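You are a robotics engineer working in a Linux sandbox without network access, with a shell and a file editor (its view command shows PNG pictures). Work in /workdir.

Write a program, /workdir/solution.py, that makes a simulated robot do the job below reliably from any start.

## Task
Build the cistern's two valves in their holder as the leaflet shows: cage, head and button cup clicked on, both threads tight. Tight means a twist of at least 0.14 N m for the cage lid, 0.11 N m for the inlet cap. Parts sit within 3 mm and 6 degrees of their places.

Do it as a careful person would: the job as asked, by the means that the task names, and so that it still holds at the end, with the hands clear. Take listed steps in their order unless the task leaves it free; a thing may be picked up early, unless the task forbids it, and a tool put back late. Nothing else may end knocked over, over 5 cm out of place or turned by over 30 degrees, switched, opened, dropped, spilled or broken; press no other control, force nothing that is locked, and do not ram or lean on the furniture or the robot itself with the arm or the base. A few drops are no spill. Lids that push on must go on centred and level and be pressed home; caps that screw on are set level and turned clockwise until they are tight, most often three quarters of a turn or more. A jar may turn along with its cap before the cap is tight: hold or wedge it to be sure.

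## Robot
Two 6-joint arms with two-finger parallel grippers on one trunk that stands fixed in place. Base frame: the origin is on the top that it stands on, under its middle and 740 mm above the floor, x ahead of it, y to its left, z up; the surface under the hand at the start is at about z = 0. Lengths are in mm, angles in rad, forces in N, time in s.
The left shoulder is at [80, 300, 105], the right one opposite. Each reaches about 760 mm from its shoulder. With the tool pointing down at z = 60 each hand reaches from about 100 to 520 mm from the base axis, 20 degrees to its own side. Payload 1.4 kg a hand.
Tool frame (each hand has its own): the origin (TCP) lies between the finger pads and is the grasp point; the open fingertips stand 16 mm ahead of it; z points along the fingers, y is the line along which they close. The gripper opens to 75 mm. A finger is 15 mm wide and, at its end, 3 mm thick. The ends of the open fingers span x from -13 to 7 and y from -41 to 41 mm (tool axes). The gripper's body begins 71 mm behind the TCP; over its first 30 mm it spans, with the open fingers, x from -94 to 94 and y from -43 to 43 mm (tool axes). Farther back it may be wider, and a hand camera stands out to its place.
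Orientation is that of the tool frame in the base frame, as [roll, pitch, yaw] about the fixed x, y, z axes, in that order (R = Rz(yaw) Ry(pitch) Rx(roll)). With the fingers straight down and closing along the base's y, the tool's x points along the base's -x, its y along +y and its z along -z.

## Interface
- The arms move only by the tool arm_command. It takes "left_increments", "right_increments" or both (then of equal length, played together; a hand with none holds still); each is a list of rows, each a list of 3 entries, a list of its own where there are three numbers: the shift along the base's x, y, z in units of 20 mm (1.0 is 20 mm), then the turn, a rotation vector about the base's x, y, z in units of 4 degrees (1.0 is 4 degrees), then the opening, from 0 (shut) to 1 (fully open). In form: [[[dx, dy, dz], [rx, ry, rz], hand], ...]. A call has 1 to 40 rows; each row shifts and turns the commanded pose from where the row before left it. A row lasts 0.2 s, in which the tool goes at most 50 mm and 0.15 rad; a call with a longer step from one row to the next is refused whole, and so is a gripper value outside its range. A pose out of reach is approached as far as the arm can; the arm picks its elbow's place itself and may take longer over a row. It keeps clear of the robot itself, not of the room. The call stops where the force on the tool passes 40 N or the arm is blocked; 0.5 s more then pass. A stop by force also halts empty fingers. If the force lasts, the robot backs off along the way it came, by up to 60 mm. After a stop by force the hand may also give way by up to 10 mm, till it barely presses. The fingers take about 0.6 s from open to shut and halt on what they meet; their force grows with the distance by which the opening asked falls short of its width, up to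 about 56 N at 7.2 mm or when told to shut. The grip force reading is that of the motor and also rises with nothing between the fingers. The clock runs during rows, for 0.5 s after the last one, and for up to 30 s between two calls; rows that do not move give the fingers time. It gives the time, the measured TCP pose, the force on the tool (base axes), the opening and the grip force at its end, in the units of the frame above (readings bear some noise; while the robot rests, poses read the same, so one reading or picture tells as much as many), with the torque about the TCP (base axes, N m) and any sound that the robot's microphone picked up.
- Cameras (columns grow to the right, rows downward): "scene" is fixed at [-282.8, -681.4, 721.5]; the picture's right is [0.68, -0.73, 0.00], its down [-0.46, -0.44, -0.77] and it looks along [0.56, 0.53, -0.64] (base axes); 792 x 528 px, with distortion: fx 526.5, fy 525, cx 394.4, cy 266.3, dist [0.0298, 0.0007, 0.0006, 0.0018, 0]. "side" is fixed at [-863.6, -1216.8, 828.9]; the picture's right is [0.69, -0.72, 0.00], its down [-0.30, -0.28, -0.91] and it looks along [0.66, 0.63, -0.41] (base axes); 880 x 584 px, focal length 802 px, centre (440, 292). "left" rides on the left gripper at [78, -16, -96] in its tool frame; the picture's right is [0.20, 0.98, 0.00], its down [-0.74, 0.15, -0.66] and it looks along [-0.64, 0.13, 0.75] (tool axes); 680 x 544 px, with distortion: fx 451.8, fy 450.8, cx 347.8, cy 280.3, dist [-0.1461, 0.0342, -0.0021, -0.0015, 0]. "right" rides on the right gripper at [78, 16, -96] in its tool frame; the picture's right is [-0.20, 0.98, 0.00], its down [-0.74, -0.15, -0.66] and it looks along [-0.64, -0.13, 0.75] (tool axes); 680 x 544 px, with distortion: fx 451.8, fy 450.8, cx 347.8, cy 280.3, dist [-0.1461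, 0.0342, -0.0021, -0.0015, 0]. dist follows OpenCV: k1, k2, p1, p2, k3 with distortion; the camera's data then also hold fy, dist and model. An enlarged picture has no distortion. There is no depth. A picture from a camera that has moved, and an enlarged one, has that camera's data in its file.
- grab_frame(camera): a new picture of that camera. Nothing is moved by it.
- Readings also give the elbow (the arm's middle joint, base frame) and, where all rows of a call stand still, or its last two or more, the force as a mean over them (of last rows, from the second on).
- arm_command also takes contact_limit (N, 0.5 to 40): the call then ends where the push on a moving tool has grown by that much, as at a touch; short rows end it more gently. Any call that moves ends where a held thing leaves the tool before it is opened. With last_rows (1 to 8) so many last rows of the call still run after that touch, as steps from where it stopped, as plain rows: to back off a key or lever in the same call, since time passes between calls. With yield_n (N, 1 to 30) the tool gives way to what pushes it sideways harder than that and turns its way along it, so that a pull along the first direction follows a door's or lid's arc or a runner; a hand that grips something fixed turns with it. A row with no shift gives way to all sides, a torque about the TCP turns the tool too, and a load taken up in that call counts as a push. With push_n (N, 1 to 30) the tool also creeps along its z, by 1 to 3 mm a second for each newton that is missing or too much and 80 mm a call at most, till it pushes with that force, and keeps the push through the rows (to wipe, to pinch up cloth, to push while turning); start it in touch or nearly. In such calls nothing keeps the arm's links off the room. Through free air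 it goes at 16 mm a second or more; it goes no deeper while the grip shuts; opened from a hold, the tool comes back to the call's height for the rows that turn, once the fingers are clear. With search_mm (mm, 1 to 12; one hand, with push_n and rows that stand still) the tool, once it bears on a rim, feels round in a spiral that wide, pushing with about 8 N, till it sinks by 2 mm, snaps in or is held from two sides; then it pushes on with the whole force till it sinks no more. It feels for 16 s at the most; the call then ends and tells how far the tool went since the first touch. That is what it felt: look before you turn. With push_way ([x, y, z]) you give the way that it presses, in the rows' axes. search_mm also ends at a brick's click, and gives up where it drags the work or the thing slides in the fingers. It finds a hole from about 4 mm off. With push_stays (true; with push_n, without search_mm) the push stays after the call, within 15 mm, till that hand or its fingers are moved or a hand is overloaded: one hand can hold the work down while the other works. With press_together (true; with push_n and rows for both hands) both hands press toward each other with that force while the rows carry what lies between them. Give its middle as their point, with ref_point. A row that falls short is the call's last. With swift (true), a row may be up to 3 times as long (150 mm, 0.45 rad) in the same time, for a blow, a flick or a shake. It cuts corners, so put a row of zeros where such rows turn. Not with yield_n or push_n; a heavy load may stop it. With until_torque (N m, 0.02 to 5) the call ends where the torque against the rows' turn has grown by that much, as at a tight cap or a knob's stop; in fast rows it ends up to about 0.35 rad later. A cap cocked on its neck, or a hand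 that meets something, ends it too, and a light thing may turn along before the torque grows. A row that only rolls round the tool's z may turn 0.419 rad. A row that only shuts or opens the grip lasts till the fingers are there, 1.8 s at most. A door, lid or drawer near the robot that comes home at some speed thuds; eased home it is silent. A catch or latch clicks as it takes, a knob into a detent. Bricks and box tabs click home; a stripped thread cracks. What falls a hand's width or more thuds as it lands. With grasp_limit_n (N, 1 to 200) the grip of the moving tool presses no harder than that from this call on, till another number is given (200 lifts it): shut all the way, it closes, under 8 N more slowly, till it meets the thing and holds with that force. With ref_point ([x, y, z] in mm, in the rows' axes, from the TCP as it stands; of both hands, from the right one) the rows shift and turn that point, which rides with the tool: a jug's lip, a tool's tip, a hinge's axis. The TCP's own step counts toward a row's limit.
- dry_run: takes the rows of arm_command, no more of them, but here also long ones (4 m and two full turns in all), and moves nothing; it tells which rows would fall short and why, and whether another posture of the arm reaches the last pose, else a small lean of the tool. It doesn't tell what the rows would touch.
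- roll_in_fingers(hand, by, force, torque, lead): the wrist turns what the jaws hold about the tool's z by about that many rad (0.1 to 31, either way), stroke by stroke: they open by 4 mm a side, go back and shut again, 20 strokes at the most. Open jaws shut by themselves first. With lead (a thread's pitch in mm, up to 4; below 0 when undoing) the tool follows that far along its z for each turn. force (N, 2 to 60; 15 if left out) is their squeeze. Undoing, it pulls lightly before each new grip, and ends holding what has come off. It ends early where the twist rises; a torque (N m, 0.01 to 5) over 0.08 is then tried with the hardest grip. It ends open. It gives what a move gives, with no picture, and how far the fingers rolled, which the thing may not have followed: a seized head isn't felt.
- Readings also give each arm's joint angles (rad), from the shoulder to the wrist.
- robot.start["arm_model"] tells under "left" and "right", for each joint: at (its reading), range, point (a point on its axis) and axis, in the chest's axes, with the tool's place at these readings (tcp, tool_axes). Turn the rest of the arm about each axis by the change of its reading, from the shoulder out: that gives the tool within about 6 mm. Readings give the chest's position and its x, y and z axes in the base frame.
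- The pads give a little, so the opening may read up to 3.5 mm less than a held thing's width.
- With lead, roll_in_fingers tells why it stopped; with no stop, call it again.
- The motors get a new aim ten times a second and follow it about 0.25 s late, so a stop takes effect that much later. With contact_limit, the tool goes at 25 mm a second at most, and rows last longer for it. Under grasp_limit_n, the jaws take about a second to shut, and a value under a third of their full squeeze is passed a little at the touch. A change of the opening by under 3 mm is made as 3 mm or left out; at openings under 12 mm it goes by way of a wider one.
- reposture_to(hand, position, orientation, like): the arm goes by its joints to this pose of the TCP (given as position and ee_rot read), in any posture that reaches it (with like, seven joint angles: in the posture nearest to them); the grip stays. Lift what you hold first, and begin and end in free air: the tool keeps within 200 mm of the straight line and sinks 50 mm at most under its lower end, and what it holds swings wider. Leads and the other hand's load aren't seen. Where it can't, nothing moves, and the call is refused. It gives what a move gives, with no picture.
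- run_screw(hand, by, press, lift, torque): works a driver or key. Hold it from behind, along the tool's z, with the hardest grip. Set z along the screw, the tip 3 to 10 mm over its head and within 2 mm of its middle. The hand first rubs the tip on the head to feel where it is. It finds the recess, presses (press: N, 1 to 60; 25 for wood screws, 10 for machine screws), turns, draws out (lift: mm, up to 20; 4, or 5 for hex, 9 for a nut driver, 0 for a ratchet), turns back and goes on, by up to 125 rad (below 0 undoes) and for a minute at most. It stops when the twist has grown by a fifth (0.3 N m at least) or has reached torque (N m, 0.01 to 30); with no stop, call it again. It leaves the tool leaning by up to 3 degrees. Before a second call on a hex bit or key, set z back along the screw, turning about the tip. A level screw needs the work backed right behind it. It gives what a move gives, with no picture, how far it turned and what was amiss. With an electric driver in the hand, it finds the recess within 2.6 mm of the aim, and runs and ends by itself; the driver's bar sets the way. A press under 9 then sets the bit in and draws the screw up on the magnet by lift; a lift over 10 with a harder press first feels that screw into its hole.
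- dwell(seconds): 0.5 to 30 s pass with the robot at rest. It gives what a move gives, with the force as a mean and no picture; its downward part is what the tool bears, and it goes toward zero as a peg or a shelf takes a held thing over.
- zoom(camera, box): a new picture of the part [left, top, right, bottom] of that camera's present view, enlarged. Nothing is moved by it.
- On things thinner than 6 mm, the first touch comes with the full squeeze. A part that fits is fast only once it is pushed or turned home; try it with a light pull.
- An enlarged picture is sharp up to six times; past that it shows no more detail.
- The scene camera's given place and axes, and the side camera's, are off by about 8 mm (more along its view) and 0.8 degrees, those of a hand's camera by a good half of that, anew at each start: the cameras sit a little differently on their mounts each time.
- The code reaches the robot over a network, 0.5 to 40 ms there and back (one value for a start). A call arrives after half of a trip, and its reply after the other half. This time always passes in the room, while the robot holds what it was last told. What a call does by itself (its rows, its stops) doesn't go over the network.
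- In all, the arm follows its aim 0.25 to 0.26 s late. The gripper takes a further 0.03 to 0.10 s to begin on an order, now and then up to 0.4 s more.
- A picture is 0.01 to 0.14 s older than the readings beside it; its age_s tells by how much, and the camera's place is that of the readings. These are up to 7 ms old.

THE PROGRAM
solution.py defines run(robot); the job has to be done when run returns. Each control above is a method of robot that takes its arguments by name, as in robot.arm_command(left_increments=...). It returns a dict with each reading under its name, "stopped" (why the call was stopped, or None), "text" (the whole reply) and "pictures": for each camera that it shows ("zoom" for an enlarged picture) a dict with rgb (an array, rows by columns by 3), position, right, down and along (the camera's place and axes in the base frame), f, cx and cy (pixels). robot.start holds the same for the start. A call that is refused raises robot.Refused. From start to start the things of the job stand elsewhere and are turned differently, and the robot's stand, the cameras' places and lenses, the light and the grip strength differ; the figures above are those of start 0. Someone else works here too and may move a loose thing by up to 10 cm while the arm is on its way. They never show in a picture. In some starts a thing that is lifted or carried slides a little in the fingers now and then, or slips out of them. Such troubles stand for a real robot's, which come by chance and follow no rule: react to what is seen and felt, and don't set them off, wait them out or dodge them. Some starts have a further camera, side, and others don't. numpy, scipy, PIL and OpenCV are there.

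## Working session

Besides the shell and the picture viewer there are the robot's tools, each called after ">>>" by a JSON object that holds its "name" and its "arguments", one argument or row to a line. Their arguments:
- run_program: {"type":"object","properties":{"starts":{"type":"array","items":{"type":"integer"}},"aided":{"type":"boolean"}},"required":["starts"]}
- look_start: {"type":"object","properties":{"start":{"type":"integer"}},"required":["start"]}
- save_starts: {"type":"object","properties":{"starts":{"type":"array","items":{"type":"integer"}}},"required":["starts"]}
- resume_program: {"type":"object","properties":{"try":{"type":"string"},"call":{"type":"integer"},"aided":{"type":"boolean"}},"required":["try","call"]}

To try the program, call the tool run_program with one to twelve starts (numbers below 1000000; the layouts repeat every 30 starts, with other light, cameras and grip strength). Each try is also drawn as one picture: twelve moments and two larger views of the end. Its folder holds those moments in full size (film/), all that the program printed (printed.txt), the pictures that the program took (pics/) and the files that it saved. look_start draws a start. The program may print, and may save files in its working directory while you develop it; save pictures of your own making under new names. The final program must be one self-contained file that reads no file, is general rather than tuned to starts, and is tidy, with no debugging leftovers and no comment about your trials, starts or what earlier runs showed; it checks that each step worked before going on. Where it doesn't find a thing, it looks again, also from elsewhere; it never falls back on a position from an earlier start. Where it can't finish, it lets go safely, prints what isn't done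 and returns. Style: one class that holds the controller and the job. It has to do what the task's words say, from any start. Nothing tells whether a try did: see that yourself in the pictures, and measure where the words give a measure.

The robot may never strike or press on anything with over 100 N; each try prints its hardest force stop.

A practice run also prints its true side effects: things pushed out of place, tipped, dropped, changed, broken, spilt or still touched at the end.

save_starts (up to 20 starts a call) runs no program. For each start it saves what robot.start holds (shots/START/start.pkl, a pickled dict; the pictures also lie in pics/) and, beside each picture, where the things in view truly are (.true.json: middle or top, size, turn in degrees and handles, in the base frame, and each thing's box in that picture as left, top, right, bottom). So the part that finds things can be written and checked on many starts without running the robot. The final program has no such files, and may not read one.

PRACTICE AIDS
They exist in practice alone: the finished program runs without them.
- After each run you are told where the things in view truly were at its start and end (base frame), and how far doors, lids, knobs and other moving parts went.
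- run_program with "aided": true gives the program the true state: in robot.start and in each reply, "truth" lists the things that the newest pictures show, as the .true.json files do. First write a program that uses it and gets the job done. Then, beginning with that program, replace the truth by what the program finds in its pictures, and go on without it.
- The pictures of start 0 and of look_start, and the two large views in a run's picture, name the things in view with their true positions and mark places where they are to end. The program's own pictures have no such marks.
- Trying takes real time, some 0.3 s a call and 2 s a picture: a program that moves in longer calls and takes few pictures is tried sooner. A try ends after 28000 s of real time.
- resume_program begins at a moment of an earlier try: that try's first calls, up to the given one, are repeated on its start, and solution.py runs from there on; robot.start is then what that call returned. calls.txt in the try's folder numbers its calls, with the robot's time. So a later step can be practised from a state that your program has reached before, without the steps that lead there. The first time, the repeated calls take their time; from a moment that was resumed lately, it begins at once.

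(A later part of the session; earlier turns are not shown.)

```bash
cd /workdir; cat src/4_core.py src/6_plan.py
```

```text
class Setback(Exception):
    """Something went otherwise than planned; the step can be tried again."""


class Stop(Setback):
    """A move ended early."""


class ValveBuilder:
    """The controller and the job."""

    def __init__(self, robot):
        self.robot, self.reading = robot, dict(robot.start)
        self.rng = np.random.default_rng(0)
        self.aim = {hand: self.posture(hand) for hand in HANDS}         # the joint angles last asked for
        self.lead = {hand: np.zeros(6) for hand in HANDS}               # by how much they must pass those wanted
        self.opening = {hand: FULL_OPENING for hand in HANDS}
        self.errors = {hand: np.zeros(len(ARM_ERRORS)) for hand in HANDS}
        self.play = {hand: np.zeros(6) for hand in HANDS}
        self.tables = {hand: [np.array(TABLE_HUE)] for hand in HANDS}   # the table's hue in each picture
        self.watching = {hand: None for hand in HANDS}                  # the shot of a hand that watches the holder
        self.shunned = {hand: [] for hand in HANDS}                     # postures near which a move has ended early
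        self.held, self.boldness = None, 0                              # chance is mixed into choices after setbacks
        self.shots, self.things, self.sightings, self.glimpses = [], [], [], []
        self.known, self.last_seen, self.leaflet = {}, {}, None
        self.built, self.fastened = [], set()                           # parts on their places; those clicked or tight
        self.twists = {}                                                # what was felt while each cap was turned
        self.unseen, self.hints, self.decoys = np.ones(len(CELLS)), [], []          # where to search, and where not
        self.astray = set()                                             # parts that may lie any way up
        self.stated_mount, self.mount, self.viewpoints = {}, {}, {}
        for hand in HANDS:
            view = make_view(robot.start['pictures'][hand], self.tables[hand][0])
            self.tables[hand] = [view.table]
            self.stated_mount[hand] = inverse(view.pose) @ self.read_pose(hand)
            self.mount[hand], _ = fit_fingers(view, self.stated_mount[hand], self.width(hand))
            self.viewpoints[hand] = self.viewpoints_among(hand, self.rng.uniform(JOINT_MIN, JOINT_MAX, (120000, 6)))

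    # ------------------------------------------------------------ moving

    def call(self, control, **arguments):
        try:
            reply = getattr(self.robot, control)(**arguments)
        except self.robot.Refused as refusal:
            raise Setback(str(refusal)) from refusal
        self.reading.update(reply)
        if self.held and any(sound in reply['text'].partition('heard:')[2] for sound in ('snap', 'click')):
            self.fastened.add(self.held.name)
        return reply

    def read_pose(self, hand):
        return twist([*Rotation.from_euler('xyz', self.reading[hand + '_ee_rot']).as_rotvec(),
                      *self.reading[hand + '_position']])

    def posture(self, hand):
        return joints(hand, self.read_pose(hand))

    def width(self, hand):
        return self.reading[hand + '_width']

    def load(self, hand):
        return self.held if self.held and self.held.hand == hand else None

    def tool(self, hand):
        """Where the tool truly is."""
        return changed(true_pose(hand, self.posture(hand), self.errors[hand]), self.play[hand])

    def held_pose(self):
        return self.tool(self.held.hand) @ self.held.grip

    def posture_for(self, hand, poses, slack=5):
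        """The postures for tool poses, or the nearest ones if these are a little out of reach."""
        postures = true_joints(hand, changed(poses, -self.play[hand]), self.errors[hand])
        rows = postures.reshape(-1, 6)
        for i in np.flatnonzero(joint_margin(rows) < .012):
            rows[i], off = within_range(hand, rows[i])
            if off > slack:
                raise Setback('the place is out of reach')
        return rows.reshape(postures.shape)

    def send(self, hand, aims, pace=1., openings=None, hard=False, **options):
        """Takes the joints' aims through the given ones, in rows that are short enough. A hard press is built up in
        short calls, since a long one would count as blocked."""
        rows, batch, self.watching[hand] = [], 3 if hard else 40, None
        aims = np.clip(aims, JOINT_MIN + .005, JOINT_MAX - .005)
        for aim, opening in zip(aims, [self.opening[hand]] * len(aims) if openings is None else openings):
            poses = forward(hand, np.linspace(self.aim[hand], aim, 11))
            steps = change(poses[:-1], poses[1:])
            count = int(10 * max(norm(steps[:, 3:]).max() / 36, norm(steps[:, :3]).max() / .13) / pace) + 1
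            widths = opening + np.fix(np.linspace(self.opening[hand] - opening, 0, count + 1)[1:] / 10) * 10
            rows += increments(forward(hand, np.linspace(self.aim[hand], aim, count + 1)), widths)
            self.aim[hand], self.opening[hand] = aim, opening
        for i in range(0, len(rows), batch):
            reply = self.call('arm_command', **{hand + '_increments': rows[i:i + batch]}, **options)
            if reply['stopped'] or 'out of reach' in reply['text']:
                self.aim[hand], self.lead[hand] = self.posture(hand), np.zeros(6)
                self.shunned[hand] += [] if hard else [self.posture(hand)]
                with suppress(Setback):
                    self.call('reposture_to', hand=hand, position=reply[hand + '_position'],
                              orientation=reply[hand + '_ee_rot'], like=reply[hand + '_joint angles'])
                raise Stop(reply['stopped'] or 'the arm cannot get there')

    def too_near_itself(self, hand, tools, opening):
        """Would the robot refuse those tool poses, with some room to spare, as too near its own body?"""
        base = min(ARM_BASE.values(), key=lambda base: norm(tools[-1][:3, 3] - base))
        inward = (base - tools[-1][:3, 3]) * (1, 1, 0)
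        if norm(inward) > 260 and tools[-1][0, 3] > 220:
            return False
        q = true_joints(hand, shift(3 * unit(inward)) @ tools, self.errors[hand])
        poses = forward(hand, np.r_[np.linspace(self.aim[hand], q[0], 9), q[1:]])
        text = self.call('dry_run', **{hand + '_increments': increments(poses, opening)})['text']
        short = re.search(r"(\d+) \(row \d+: the arm would meet the robot's body", text)
        return bool(short) and int(short[1]) >= 8

    def glide(self, hand, *poses, pace=.4, slack=5):
        """Moves the tool through the poses in straight lines."""
        legs = []
        for start, end in zip([self.tool(hand), *poses], poses):
            way = change(start, end)
            count = int(max(norm(way[3:]) / 34, norm(way[:3]) / .12) / pace) + 1
            legs.append(changed(start, way * np.linspace(0, 1, count + 1)[1:, None]))
        postures = self.posture_for(hand, np.concatenate(legs), slack)
        self.send(hand, postures + self.lead[hand] + FRICTION * np.tanh((postures - self.posture(hand)) / .004))

    def settle(self, hand, pose, within=1., point=(0, 0, 0)):
        """Corrects the aim until the tool, judged at that point of it, rests close enough to the pose. Gives how
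        far off it remains."""
        goal = self.posture_for(hand, pose)
        for _ in range(5):
            off, short = change(self.tool(hand) @ shift(point), pose @ shift(point)), goal - self.posture(hand)
            if norm(off[3:] * (1, 1, .7)) < within and norm(off[:3]) < .015:
                break
            self.lead[hand] = np.clip(self.lead[hand] + .45 * short, -.035, .035)
            self.send(hand, [goal + self.lead[hand] + FRICTION * np.tanh(short / .004)])
        return norm(change(self.tool(hand) @ shift(point), pose @ shift(point))[3:])

    def press(self, hand, poses, force, point, pace=.3):
        """Takes the tool through the poses, its soft joints bent so that the point of it presses down. Tells whether
        the arm could give that force."""
        q = self.posture_for(hand, poses)
        aims, hard = q + self.lead[hand] + bend(hand, q, (0, 0, -force), point), stretch(hand, q[-1], force) > 95
        if joint_margin(aims).min() < -.08:
            return False
        try:
            self.send(hand, aims, .45 if hard else pace, hard=hard)
        except Stop:
            if not hard:
                raise
            return False
        return True

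    def set_opening(self, hand, opening, **options):
        self.opening[hand] = opening
        self.send(hand, [self.aim[hand]] * 2, **options)

    def spheres(self, hand, q, opening, load=None):
        """The middles of the spheres that cover an arm and its load, the table of them, and the arm's frames."""
        frames, own = true_links(hand, q, self.errors[hand]), hand_spheres(hand)
        if load:
            part = part_spheres(load.name)
            own = np.r_[own, np.c_[apply(load.grip, part[:, :3]), part[:, 3:]]]
        middles = [apply(frames[-1], own[:, :3] + np.multiply.outer(opening, own[:, 5:] * (0, 1, 0)))]
        middles += [apply(frame, arm[:, :3]) for frame, arm in zip(frames, ARM_SPHERES)]
        return np.concatenate(middles, -2), np.vstack([own, *ARM_SPHERES]), frames

    def gap(self, hand, q, opening, room, load=None, weighted=False):
        """The room that the arm has in each posture; if weighted, relative to what each of its parts needs."""
        middles, table, (shoulder, _, _, wrist, _) = self.spheres(hand, q, opening, load)
        gaps = sphere_gaps(middles, table[:, 3], room)
        own = slice(len(table) - sum(map(len, ARM_SPHERES)))
        near = apply(inverse(shoulder), middles[:, own])
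        near[..., 2] -= np.clip(near[..., 2], 0, UPPER_ARM)
        gaps[:, own] = np.minimum(gaps[:, own], norm(near) - table[own, 3] - 45)
        column = middles[:, own] - ARM_BASE[hand]
        column[..., 2] -= np.clip(column[..., 2], 0, 120)
        gaps[:, own] = np.minimum(gaps[:, own], norm(column) - table[own, 3] - 78)
        ahead = ((wrist[:, :2, 3] - ARM_BASE[hand][:2]) * np.c_[np.cos(q[:, 0]), np.sin(q[:, 0])]).sum(1)
        return np.minimum((gaps / table[:, 4] if weighted else gaps).min(1), ahead - 40)

    def arm_solids(self, hand, q):
        shoulder, elbow, pitch, _, tool = true_links(hand, q, self.errors[hand])
        return [solid(shoulder, 0, 0, 0, 345, 66), solid(elbow @ shift(-28, 0, 0), 28, 0, -70, 315, 68),
                solid(pitch @ shift(-25, 0, 0), 25, 0, 0, 135, 66), solid(tool, 80, 40, -180, -45, 30),
                solid(tool @ shift(-25, 0, 0), 30, 45, -45, 25, 15)]

    def scenery(self, skip=None):
        """Everything that a hand must keep off, as solids, but for the other arm."""
        things = [*self.known.values(), *self.last_seen.values()]
        solids = STAND + [s for thing in things if thing.name != skip for s in solids_of(thing.name, thing.pose)]
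        if 'holder' not in self.known:
            return solids + [solid(shift(670, 0, 0), 200, 1200, 0, 900)]
        holder = self.known['holder'].pose
        solids += [solid(holder @ shift(600, 0, 0), 200, 1500, 0, 900), solid(holder @ shift(0, 900, 0), 900, 200, 0, 320)]
        if self.leaflet:
            front = holder @ self.leaflet.place @ turn('y', LEAFLET_LEAN)
            return solids + [solid(front @ shift(70, 0, 0), 74, LEAFLET_WIDTH / 2 + 10, -80, LEAFLET_HEIGHT + 10)]
        return solids + [solid(holder @ shift(100, 0, 0) @ turn('y', LEAFLET_LEAN) @ shift(100, 0, 0), 100, 320, -80, 320)]

    def room(self, hand, extra=()):
        other = other_hand(hand)
        carried = solids_of(self.held.name, self.held_pose()) if self.load(other) else []
        return pack(self.scenery() + self.arm_solids(other, self.posture(other)) + carried + list(extra))

    def travel(self, hand, goal, opening=None, extra=()):
        """Moves the arm to a posture on a path that keeps off everything known."""
        room, load = self.room(hand, extra), self.load(hand)
        start = np.r_[self.posture(hand), self.width(hand)]
        goal = np.r_[goal, start[6] if opening is None else opening]

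        def gap(q):
            return self.gap(hand, q[:, :6], q[:, 6], room, load)

        if gap(goal[None])[0] < 0:
            raise Setback('the place to go to is taken')
        path = find_path(gap, start, goal, 20, self.rng) or find_path(gap, start, goal, 10, self.rng)
        if not path:
            raise Setback('there is no free path')
        path = np.repeat(path[1:], 2, 0)
        self.play[hand], self.lead[hand] = np.zeros(6), self.lead[hand] / 2
        self.send(hand, path[:, :6] + self.lead[hand], .8 if load else 1, None if opening is None else path[:, 6])

    # ------------------------------------------------------------ choosing holds

    def place_of(self, name):
        """Where the part belongs, by what it goes on."""
        step = STEPS[name]
        return self.known[step.on].pose @ shift(0, step.y, step.seat)

    def is_on(self, name, pose):
        """Is a part at that pose already on its rod or neck, so that it can only go on from there? The soft seal may
        be cocked there, and sticks as soon as it meets the rod."""
        step, off = STEPS[name], inverse(self.place_of(name)) @ pose
        aside, upright, depth = (10, .6, 0) if step.joint == 'tight' else (5, .992, 4)
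        return (step.joint not in ('laid', 'peg') and norm(off[:2, 3]) < aside and off[2, 2] > upright
                and off[2, 3] < step.entry - step.seat - depth)

    def strain(self, hand, tools, opening, room, wanted=True, force=0):
        """How awkward each of the wanted tool poses is: infinite where it is out of reach or touches something."""
        q = true_joints(hand, tools, self.errors[hand])
        margin = joint_margin(q)
        if force:
            margin = np.minimum(margin, joint_margin(q + bend(hand, q, (0, 0, -force))) + .05)
        cost, ok = np.full(margin.shape, np.inf), (margin > .06) & wanted
        if ok.any():
            gap = self.gap(hand, q[ok], np.broadcast_to(opening, ok.shape)[ok], room, weighted=True)
            cost[ok] = np.where(gap > .6, 4 * np.exp(-abs(gap) / 1.2) + 4 * np.exp(-margin[ok] / .15), np.inf)
            if force:
                cost[ok] += (np.maximum(stretch(hand, q[ok], force) - 110, 0) / 25) ** 2
            for shunned in self.shunned[hand]:
                cost[ok] += 5 * np.exp(-(travel_distance(q[ok], shunned) / 120) ** 2)
        return cost

    def taking(self, hand, name, pose):
        """The cost of each hold on the part at that pose, and the opening to come with."""
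        kinds, room = grasps(name), pack(self.scenery(name) + solids_of(name, pose))
        tools = pose @ kinds.tools
        wide, narrow = (np.minimum(kinds.width + extra, FULL_OPENING) for extra in (24, 13))
        level = (abs(tools[..., 2, 1]) < .55) | (kinds.width < THIN)
        first = self.strain(hand, tools, wide, room, level)
        second = self.strain(hand, tools, narrow, room, level & (first > 1.2)) + .8
        return np.minimum(first, second) + 4 * tools[..., 2, 1] ** 2, np.where(first < second, wide, narrow)

    def placing(self, hand, name, rest, tools, width):
        """The cost of each hold for setting the part on its place or down at a rest, and how far above that the
        fingers must let go of it."""
        step, place = STEPS[name], self.place_of(name) if rest is None else rest
        rise, joint = (step.entry - step.seat, step.joint) if rest is None else (10, 'laid')
        room, tools = pack(self.scenery(name) + solids_of(name, place)), place @ tools
        opening = np.minimum(width + RELEASE, FULL_OPENING)
        level = (abs(tools[..., 2, 1]) < .55) | (width < THIN)
        above = self.strain(hand, shift(0, 0, rise + ABOVE) @ tools, opening, room, level)
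        cost, drops = np.full(above.shape, np.inf), np.zeros(above.shape)
        for drop in {'laid': (0, 2.5), 'slid': (0, 3, *range(10, int(rise) - 25, 10))}.get(joint, (0,)):
            extra = .4 * (drop > 0) + drop / 40
            this = extra + self.strain(hand, shift(0, 0, drop) @ tools, opening, room,
                                       np.isfinite(above) & (cost > extra + .5), 25 * (joint in ('tight', 'click')))
            drops[this < cost], cost = drop, np.minimum(cost, this)
        if joint == 'thread':
            cost += 2 - clockwise_room(np.isfinite(cost)) / 4
        return cost + above + 4 * tools[..., 2, 1] ** 2, drops

    def way_out(self, hand, tool, opening, room):
        """The cost of the best short way from a tool pose to a clear one, and the poses at its bend and its end."""
        back, up = -tool[:3, 2], np.array([0, 0, 1])
        lengths = np.array([5, 11, 19, 29, 41, 55, 75, 100, 130])[:, None]
        ways = [*unit(np.array([back, back + up, up, back * (1, 1, .2)]))[:, None] * lengths,
                back * np.minimum(lengths, 29) + up * np.maximum(lengths - 29, 0)]
        tools = shift(np.array(ways)) @ tool
        cost = np.maximum.accumulate(self.strain(hand, tools, opening, room), 1)[:, 5:].ravel()
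        ends = tools[:, 5:].reshape(-1, 4, 4)
        gap = self.gap(hand, true_joints(hand, ends, self.errors[hand]), np.full(len(ends), opening), room)
        cost += np.maximum(14 - gap, 0) / 2.5 + np.add.outer((0, .1, .3, .3, 1), (0, .7, 1.4, 2.1)).ravel()
        way, length = divmod(cost.argmin(), 4)
        return cost.min(), tools[way, [3, 5 + length]]

    def free_rests(self, name, pose):
        """Poses at clear spots of the table where a part taken at that pose can be put down to be taken anew: between
        the arms or, if it lies far out, nearer to the arm and pointing the same way."""
        spots = np.mgrid[130:640:20, -600:601:20, 0:1].reshape(3, -1).T.astype(float)
        spots, room, balls = spots[self.on_table(spots)], pack(self.scenery(name)), part_spheres(name)[::3]
        base = min(ARM_BASE.values(), key=lambda base: norm(pose[:3, 3] - base))
        far = norm(pose[:3, 3] - base) > 620
        wanted = .3 * np.array(base[:2]) + .7 * pose[:2, 3] if far else (330, 0)
        states = [np.eye(4)] * (name != 'inlet riser') + [rests(name)['lying']] * int(pose[2, 2] < .7)
        if name in TOPPLE and pose[2, 2] < -.9:
            states.append(resting(name, TOPPLE[name]))
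        found = []
        for state in states:
            tilted = state[2, 2] < 1
            poses = (shift(spots)[:, None] @ turn('z', SPINS[::3] if tilted else [0]) @ state).reshape(-1, 4, 4)
            middles = apply(poses, balls[:, :3])
            middles[..., 2] = np.maximum(middles[..., 2], 12)
            gap = sphere_gaps(middles, balls[:, 3], room, 70, table=False).min(1)
            cost = np.where(gap > 22, (70 - gap) / 15, np.inf) + norm(poses[:, :2, 3] - wanted) / 150
            cost += 4 * far * norm(poses[:, :3, 2] - pose[:3, 2]) + self.rng.uniform(0, self.boldness, len(cost))
            for _ in range(14 if tilted else 8):
                if np.isfinite(cost.min()):
                    found.append(poses[cost.argmin()])
                    cost += 2 * np.exp(-(norm(poses[:, :3, 3] - found[-1][:3, 3]) / 110) ** 2)
                    cost += 2 * tilted * (norm(poses[:, :3, 2] - found[-1][:3, 2]) < .3)
        return found

    def plan(self, name):
        """The hand and hold to take a part with, and the rest to take it to if no hold serves both where it is and
        where it belongs."""
        kinds, pose = grasps(name), self.known[name].pose
        on = self.is_on(name, pose)
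        if on:
            self.known[name].pose = self.known[name].prior = pose = unspun(pose, self.place_of(name))
        first, openings = map(np.array, zip(*(self.taking(hand, name, pose) for hand in HANDS)))
        first += kinds.cost[:, None] + self.rng.uniform(0, .01 + self.boldness, first.shape)
        last = np.array([self.placing(hand, name, None, kinds.tools, kinds.width)[0] for hand in HANDS])
        if name in PEGS:            # its spin is not known exactly, so the next ones should serve too
            last = np.clip(np.maximum(np.roll(last, 1, -1), np.roll(last, -1, -1)), last, last + 3)
        turns = np.min([np.roll(last, k, -1) for k in range(0, 1 if on else len(SPINS), 6 if name in PEGS else 1)], 0)
        costs, stops = [first + turns], [None]
        if costs[0].min() > 5 and not on:
            stops += self.free_rests(name, pose)
            there = [np.array([self.taking(hand, name, rest)[0].min(1) for hand in HANDS]) for rest in stops[1:]]
            onward = [(cost + kinds.cost + last.min(2)).min() for cost in there]
            for cost, direct in zip(there, onward):
                further = min((cost + kinds.cost + other).min() + beyond for other, beyond in zip(there, onward))
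                costs.append(first + cost[..., None] + min(direct, further + 4, 30) + 2.5)
        costs, best = np.array(costs), None
        room, lifted = pack(self.scenery()), pack(self.scenery(name))
        for index in np.argsort(costs, axis=None)[:120]:
            stop, side, kind, spin = index = np.unravel_index(index, costs.shape)
            if not np.isfinite(costs[index]) or best and costs[index] > best.cost - .3:
                break
            hand, hold, opening = HANDS[side], kinds.tools[kind, spin], openings[side, kind, spin]
            cost, (bend_at, standoff) = self.way_out(hand, pose @ hold, opening, room)
            cost += self.strain(hand, shift(0, 0, [10, 20, 30]) @ pose @ hold, kinds.width[kind, 0], lifted).max()
            if costs[index] + cost / 2 < (best.cost if best else np.inf):
                if self.too_near_itself(hand, np.array([standoff, pose @ hold]), opening):
                    self.shunned[hand].append(true_joints(hand, pose @ hold, self.errors[hand]))
                    continue
                best = SimpleNamespace(cost=costs[index] + cost / 2, hand=hand, hold=hold, opening=opening,
                                       width=kinds.width[kind, 0], standoff=standoff, rest=stops[stop],
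                                       bend=inverse(pose) @ bend_at)
        if not best:
            self.forget(name, mistrust=True)
            raise Setback('no hand can take it')
        return best

    def plan_release(self, rest):
        """The held part's pose when it is let go, with its best spin, and the tool's way out from there."""
        held, name = self.held, self.held.name
        place = self.place_of(name) if rest is None else rest
        spins = SPINS[::6] if name in PEGS and rest is None else SPINS
        if rest is not None and rest[2, 2] < .7:
            spins = spins + np.arctan2(held.grip[1, 0], held.grip[1, 1])
        tools = turn('z', spins) @ inverse(held.grip)
        costs, drops = self.placing(held.hand, name, rest, tools, np.array(held.width))
        costs += travel_distance(true_joints(held.hand, place @ tools, self.errors[held.hand]), self.posture(held.hand)) / 1500
        room, opening, best = pack(self.scenery() + solids_of(name, place)), min(held.width + RELEASE, FULL_OPENING), None
        for i in np.argsort(costs)[:min(6, np.isfinite(costs).sum())]:
            cost, _ = self.way_out(held.hand, shift(0, 0, drops[i]) @ place @ tools[i], opening, room)
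            if costs[i] + cost / 2 < (best[0] if best else np.inf):
                best = costs[i] + cost / 2, place @ turn('z', spins[i]), drops[i]
        if not best:
            raise Setback('it cannot be set down with this hold')
        return best[1:]
```

```bash
cd /workdir; sed -n 1,290p src/5_see.py
```

```text
    # ------------------------------------------------------------ seeing

    def take_view(self, hand, around=None):
        """A new picture of that hand's camera, placed by the arm's present calibration. With 'around', it is the
        enlarged surroundings of that point as a watching hand sees them."""
        if around is None:
            picture = self.call('grab_frame', camera=hand)['pictures'][hand]
        else:
            picture = self.call('zoom', camera=hand, box=self.zoom_box(hand, around))['pictures']['zoom']
        view = make_view(picture, np.median(self.tables[hand][:25], 0))
        self.tables[hand].append(view.table)
        view.shot = self.watching[hand] or SimpleNamespace(hand=hand, q=joints(hand, view.pose @ self.stated_mount[hand]),
                                                           play=self.play[hand], index=None)
        mask = finger_mask(view, self.mount[hand], self.width(hand))
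        (x0, y0), (x1, y1) = project(view, apply(self.mount[hand], [(6, -30, -56), (6, 30, -56)]))
        rows, columns = np.ogrid[:mask.shape[0], :mask.shape[1]]
        mask[rows > y0 + (columns - x0) * (y1 - y0) / (x1 - x0)] = 1
        view.fingers = cv2.dilate(mask, np.ones((int(view.f / 50),) * 2, np.uint8)) > 0
        other = other_hand(hand)
        middles, table, frames = self.spheres(other, self.posture(other), self.width(other))
        view.arm = np.c_[apply(self.tool(other) @ inverse(frames[-1]), middles), table[:, 3]]
        self.place_view(view)
        return view

    def zoom_box(self, hand, point):
        lens = self.robot.start['pictures'][hand]
        x, y, z = apply(self.mount[hand] @ inverse(self.tool(hand)), point)
        squared = (x * x + y * y) / (z * z)
        scale = lens['f'] / z * (1 + lens['dist'][0] * squared + lens['dist'][1] * squared ** 2)
        size = np.array(lens['rgb'].shape[1::-1])
        half = size / 2 * np.clip(.28 * lens['f'] / z, 1 / 6, .9)
        middle = np.clip(np.array([x, y]) * scale + (lens['cx'], lens['cy']), half, size - half)
        return [int(edge) for edge in np.r_[middle - half, middle + half]]

    def place_view(self, view):
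        shot = view.shot
        view.tool = changed(true_pose(shot.hand, shot.q, self.errors[shot.hand]), shot.play)
        view.pose = view.tool @ inverse(self.mount[shot.hand])

    def add_thing(self, name, pose, sigma):
        """Notes a thing at a new place; sigma tells how far it may be from there (about its middle)."""
        thing = SimpleNamespace(name=name, pose=pose, prior=pose, sigma=np.array(sigma, float), index=len(self.things),
                                hits=0, misses=0, quality=0)
        self.things.append(thing)
        return thing

    def note(self, view, thing, relative, offset, spread):
        """Keeps a measurement of a thing's pose in the camera's frame; offset and spread are about its middle."""
        if view.shot.index is None:
            view.shot.index = len(self.shots)
            self.shots.append(view.shot)
        self.sightings.append((view.shot.index, thing.index, relative @ shift(shape(thing.name).middle), offset,
                               np.linalg.inv(np.linalg.cholesky(spread))))

    def add_sighting(self, view, thing, fit):
        model = shape(thing.name)
        carry = adjoint(shift(model.middle))
        spread = np.linalg.inv(carry.T @ fit.information @ carry * .5 + np.diag([1e-2] * 3 + [1e-6] * 3))
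        floor = np.diag([(.15 / max(model.radius, model.height / 2)) ** 2] * 3 + [.15 ** 2] * 3)
        sight = inverse(fit.relative)[:3, 3] - model.middle
        size = .15 if thing.name in self.known else 1 if thing.name in SOFT else .3
        floor[3:, 3:] += np.outer(sight, sight) * (size / model.radius) ** 2
        self.note(view, thing, fit.relative, spread @ carry.T @ fit.pull * .5, spread + floor)
        thing.hits, thing.misses, thing.quality = thing.hits + 1, 0, max(thing.quality, quality(fit))

    def adjust(self, view):
        """Brings the arms' errors and the things' poses into best agreement with all sightings so far."""
        shot, thing, seen, offset, whiten = (np.array(column) for column in zip(*self.sightings))
        side = np.array([HANDS.index(s.hand) for s in self.shots])
        q, count, size = np.array([s.q for s in self.shots]), len(shot), len(ARM_ERRORS)
        middles = shift([shape(t.name).middle for t in self.things])
        period = np.array([shape(t.name).period for t in self.things])[thing]
        priors = np.array([t.prior for t in self.things])
        axes = adjoint(heading(priors))
        mounts = inverse(np.array([self.mount[hand] for hand in HANDS]))[side[shot]]
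        sigma = np.r_[ARM_ERRORS, ARM_ERRORS, np.ravel([t.sigma for t in self.things]), np.tile(PLAY, len(q))]

        def spread_over(values, columns, total):
            return sparse.bsr_matrix((values, columns, np.arange(count + 1)), shape=(6 * count, total * values.shape[2]))

        for _ in range(4):
            tools = np.zeros((size + 1, len(q), 4, 4))
            for i, hand in enumerate(HANDS):
                varied = self.errors[hand] + np.r_[np.zeros((1, size)), np.diag(ARM_ERRORS) * .01]
                tools[:, side == i] = true_pose(hand, q[side == i], varied[:, None])
            by_error = np.moveaxis(change(tools[:1], tools[1:]), 0, -1) / (ARM_ERRORS * .01)
            play = np.array([s.play for s in self.shots])
            poses = np.array([t.pose for t in self.things]) @ middles
            tool = changed(tools[0], play)[shot]
            back = inverse(tool @ mounts @ seen)
            d = back @ poses[thing]
            spin = np.where(period, wrap(np.arctan2(d[:, 1, 0], d[:, 0, 0]), period + 1e-9), offset[:, 2])
            residual = (whiten @ (np.c_[-d[:, 1, 2], d[:, 0, 2], spin, d[:, :3, 3]] - offset)[..., None])[..., 0]
            weight = 1 / np.sqrt(1 + (residual ** 2).sum(1) / 20)
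            by_thing, by_tool = (whiten * weight[:, None, None] @ adjoint(back @ shift(p[:, :3, 3]))
                                 for p in (poses[thing], tool))
            jacobian = sparse.hstack([spread_over(-by_tool @ by_error[shot], side[shot], 2),
                                      spread_over(by_thing @ axes[thing], thing, len(self.things)),
                                      spread_over(-by_tool, shot, len(q))]).tocsr() @ sparse.diags(sigma)
            moved = change(priors @ middles, poses)[:, None] @ axes
            state = np.r_[self.errors['left'], self.errors['right'], moved.ravel(), play.ravel()] / sigma
            step = sigma * spsolve((jacobian.T @ jacobian + sparse.identity(len(sigma))).tocsc(),
                                   -jacobian.T @ (residual * weight[:, None]).ravel() - state)
            for i, hand in enumerate(HANDS):
                self.errors[hand] = self.errors[hand] + step[i * size:(i + 1) * size]
            step = step[2 * size:].reshape(-1, 6)
            for t, pose in zip(self.things, changed(poses, (axes @ step[:len(poses), :, None])[..., 0]) @ inverse(middles)):
                t.pose = pose if shape(t.name).period else unspun(pose, t.prior)
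            for s, e in zip(self.shots, step[len(poses):]):
                s.play = s.play + e
            if norm(step[:, 3:]).max() < .6:
                break
        self.play[view.shot.hand] = view.shot.play
        self.place_view(view)

    def obstacles(self):
        """The things that can hide others."""
        things = list(self.known.values())
        if self.held:
            things.append(SimpleNamespace(name=self.held.name, pose=self.held_pose()))
        if self.leaflet:
            things.append(SimpleNamespace(name='leaflet', pose=self.known['holder'].pose @ self.leaflet.place
                                          @ turn('y', LEAFLET_LEAN)))
        return things

    def doubt(self, view):
        """How far off, in mm, a known thing may appear in that picture."""
        if view.shot.index is not None:
            return 4
        return 5 + 30 / (1 + sum(s.hand == view.shot.hand for s in self.shots)) ** 1.5

    def fit_near(self, view, name, pose, doubt, loose=False):
        tilt = .2 if loose else .015 + doubt / 800
        sigma = (tilt, tilt, .2 if loose or shape(name).period else tilt, doubt, doubt, 8 if loose else doubt / 2)
        return fit_shape(view, name, pose, shift(apply(pose, shape(name).middle)), sigma, self.obstacles())

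    def fit_afresh(self, view, name, pose, doubt, loose):
        """Fits a thing whose pose is only roughly known."""
        fit = self.fit_near(view, name, pose, doubt, loose)
        if fit and loose and .25 < quality(fit) < .8:
            pivots = shift(0, 0, np.array([.23, .5, .9]) * shape(name).height)[:, None]
            tilts = twist(np.mgrid[-.3:.31:.03, -.3:.31:.03].reshape(2, -1).T @ np.eye(2, 6))
            poses = (fit.pose @ pivots @ tilts @ inverse(pivots)).reshape(-1, 4, 4)
            score = rank_poses(view, name, poses, matching(view, name))
            for _ in range(3):
                start = poses[score.argmax()]
                score[norm(poses[:, :3, 2] - start[:3, 2]) < .12] = 0
                fit = max(fit, self.fit_near(view, name, start, doubt, loose) or fit, key=quality)
            fit = best_fit(lambda start: self.fit_near(view, name, start, doubt, loose), view, fit.pose, (), (-12, -6, 6, 12))
        if fit and name in PEGS and quality(fit) > .4:
            fit = best_spin(lambda start: self.fit_near(view, name, start, 5, loose), fit)
        return fit

    def track(self, view, thing):
        """Fits a known thing where it is expected."""
        name, pose, model, doubt = thing.name, thing.pose, shape(thing.name), self.doubt(view)
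        if not thing.hits and name not in self.built:
            doubt = 16
        points = apply(inverse(view.pose) @ pose, model.edges[::9, :3])
        within = pixels_at(view.fingers.view(np.uint8), project(view, points), 2) < 2
        if not (within & (points[:, 2] > 60) & (points[:, 2] < 1.3 * view.f)).any():
            return None
        if doubt > 6:
            steps = np.mgrid[-doubt:doubt + .1:2, -doubt:doubt + .1:2].reshape(2, -1).T
            poses = shift(steps @ view.pose[:3, :2].T) @ pose
            score = rank_poses(view, name, poses, matching(view, name))
            pose = poses[(score - .003 * norm(steps)).argmax()]
        fit, loose = self.fit_near(view, name, pose, doubt), may_lean(name, pose)
        if fit and name not in self.built and (not thing.hits or loose and quality(fit) < SURE):
            fit = max(fit, self.fit_afresh(view, name, pose, max(doubt, 8), loose) or fit, key=quality)
        return fit

    def follow(self, view):
        """Measures the known things anew; gives the fits, good or bad, by name."""
        fits, waiting = {}, list(self.known.values())
        for needed in (FOUND, TRACKED)[self.doubt(view) < 6:]:
            count = len(self.sightings)
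            for thing in waiting:
                fits[thing.name] = fit = self.track(view, thing)
                if fit and quality(fit) >= needed:
                    if quality(fit) > FOUND and needed < FOUND and norm(fit.pose[:3, 2] - thing.pose[:3, 2]) > .08:
                        thing = self.known[thing.name] = self.add_thing(thing.name, fit.pose, LOOSE)
                    self.add_sighting(view, thing, fit)
            waiting = [thing for thing in waiting if fits[thing.name] and quality(fits[thing.name]) < needed]
            if len(self.sightings) > count:
                self.adjust(view)
        return {name: fit for name, fit in fits.items() if fit}

    def tell_ends(self, view, fit):
        """From afar the ends of the lying cage look alike; this turns it round if a close view speaks for that."""
        pose = self.known[fit.name].pose
        turned = [self.fit_near(view, fit.name, pose @ shift(0, 0, top) @ turn('y', np.pi), 6)
                  for _, top, _ in drums(fit.name)]
        best = max(filter(None, [fit, *turned]), key=lambda f: f.support)
        if best.rim > .7 and best.support > fit.support + .04 * len(fit.uv):
            self.known[fit.name] = self.add_thing(fit.name, best.pose, LOOSE)

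    def forget(self, name, mistrust=False):
        """A thing is no longer where it was; the place is still kept off until it is found again. If what was seen
        there is mistrusted, only a sure sighting will bring it back."""
        self.last_seen[name] = self.known.pop(name)
        self.decoys += [self.last_seen[name]] * mistrust
        self.suspect(self.last_seen[name].pose[:3, 3], 150, 4)

    def missing(self):
        return [name for name in ('holder', *BLOCKS, *PARTS)
                if name not in self.known and not (self.held and self.held.name == name)]

    def observe(self, hand):
        """Takes a picture, measures the known things in it anew and searches it for the missing ones."""
        view = self.take_view(hand)
        view.fits = self.follow(view)
        for name, fit in view.fits.items():
            if fit.share > .7 and quality(fit) < DOUBTED and name not in ('holder', *self.built) and view.shot.index is not None:
                self.known[name].misses += 1 + (fit.filled < .15)
                if self.known[name].misses > 1:
                    self.forget(name)
        if not self.held:
            for group in (['holder'], BLOCKS, PARTS):
                self.search(view, [name for name in self.missing() if name in group])
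        return view

    def proposals(self, view, name, match, state, level):
        """The poses, resting on a level face, that best explain the matching pixels."""
        model, rest = shape(name), shift(0, 0, level) @ rests(name)[state]
        tilted = abs(rest[2, 2]) < .99
        big = model.colour == 'wood' or tilted and model.height > 60
        pixels = np.mgrid[0:match.shape[1]:8 if big else 4, 0:match.shape[0]:8 if big else 4].reshape(2, -1).T
        size = int(min(model.radius, 12 if big else 30) * 2.5)
        pixels = pixels[cv2.blur(np.nan_to_num(match), (size, size))[pixels[:, 1], pixels[:, 0]] > (.4 if big else .1)]
        rays = np.c_[(pixels - view.centre) / view.f, np.ones(len(pixels))] @ view.pose[:3, :3].T
        depth = (apply(rest, model.middle)[2] - view.pose[2, 3]) / np.minimum(rays[:, 2], -1e-6)
        spots = (view.pose[:3, 3] + rays * depth[:, None])[(depth > 80) & (depth < 600)] * (1, 1, 0)
        spots = spots[self.on_table(spots, min(model.radius, 28))]
        if level:
            spots = spots[(abs(apply(inverse(self.known['holder'].pose), spots)[:, :2]) < (60, 140)).all(1)]
        cells = np.rint(spots / (12 if name == 'holder' else 5 if big else 2))
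        spots = spots[np.unique(cells @ (1e4, 1, 0), return_index=True)[1]]
        angles = np.radians(np.arange(-70, 71, 5) if name == 'holder' else np.arange(0, 90, 10) if name in BLOCKS
                            else np.arange(0, 360, 7.5 if big else 20) if tilted else [0])
        poses = (shift(spots[::len(spots) * len(angles) // 30000 + 1])[:, None] @ (turn('z', angles) @ rest)).reshape(-1, 4, 4)
        score = rank_poses(view, name, poses, match) if len(poses) else np.zeros(1)
        for _ in range(6 if name == 'holder' else 3):
            if score.max() < .3:
                break
            pose = poses[score.argmax()]
            middle = apply(pose, model.middle)
            score[(norm(apply(poses, model.middle) - middle) < min(model.radius, 30)) & (poses[:, :3, 2] @ pose[:3, 2] > 0)] = 0
            if big:
                x, y, angle = np.mgrid[-8:8.1:2, -8:8.1:2, -.08:.081:.02].reshape(3, -1)
                nearby = shift(middle) @ shift(x, y, 0) @ turn('z', angle) @ shift(-middle) @ pose
                pose = nearby[rank_poses(view, name, nearby, match).argmax()]
            yield pose

    def on_table(self, spots, radius=0):
        """Which spots lie where the job's things of that radius can be."""
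        ok = (spots[:, 0] > -20) & (spots[:, 0] < 900) & (abs(spots[:, 1]) < 850)
        if 'holder' in self.known:
            spots = apply(inverse(self.known['holder'].pose), spots)
            ok &= (abs(spots[:, 1]) < 620) & (spots[:, 0] > -480) & (spots[:, 0] < 385)
        if self.leaflet:
            x, y, _ = apply(inverse(self.leaflet.place), spots).T
            ok &= (x < 5 - .8 * radius) | (abs(y) > LEAFLET_WIDTH / 2)
        return ok

    def search(self, view, names):
        """Looks for things whose place is not known and notes those that match well."""
        unknown = view.fingers.astype(np.uint8)
        for thing in self.known.values():
            points = apply(inverse(view.pose) @ thing.pose, shape(thing.name).edges[::5, :3])
            if points[:, 2].min() > 30 and (thing.name in PARTS or set(names) & set(BLOCKS)):
                cv2.fillConvexPoly(unknown, np.int32(cv2.convexHull(np.float32(project(view, points)))), 1)
        fits = []
        for name in names:
            match = colour_map(view, shape(name).colour) * (1 - unknown)
            if name != 'holder':            # floor, wall and furniture are broader than any part
                small = cv2.resize(np.uint8(match > .5), None, fx=.25, fy=.25, interpolation=cv2.INTER_NEAREST)
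                broad = cv2.morphologyEx(small, cv2.MORPH_OPEN, np.ones((45, 45), np.uint8), borderValue=0)
                match *= 1 - cv2.resize(broad, match.shape[::-1], interpolation=cv2.INTER_NEAREST)
            if match.sum() < 150:
                continue
            match = np.where(unknown, np.float32('nan'), match)
            astray = name in self.astray
            states = [state for state in rests(name)
                      if astray or state == 'upright' or state != 'upside down' and shape(name).height > 100]
            for state, level in product(states, (0, HOLDER_TOP)[:1 + astray]):
                for pose in self.proposals(view, name, match, state, level):
                    fit = self.fit_afresh(view, name, pose, self.doubt(view), may_lean(name, pose))
                    if not fit or quality(fit) < TRACKED:
                        continue
```

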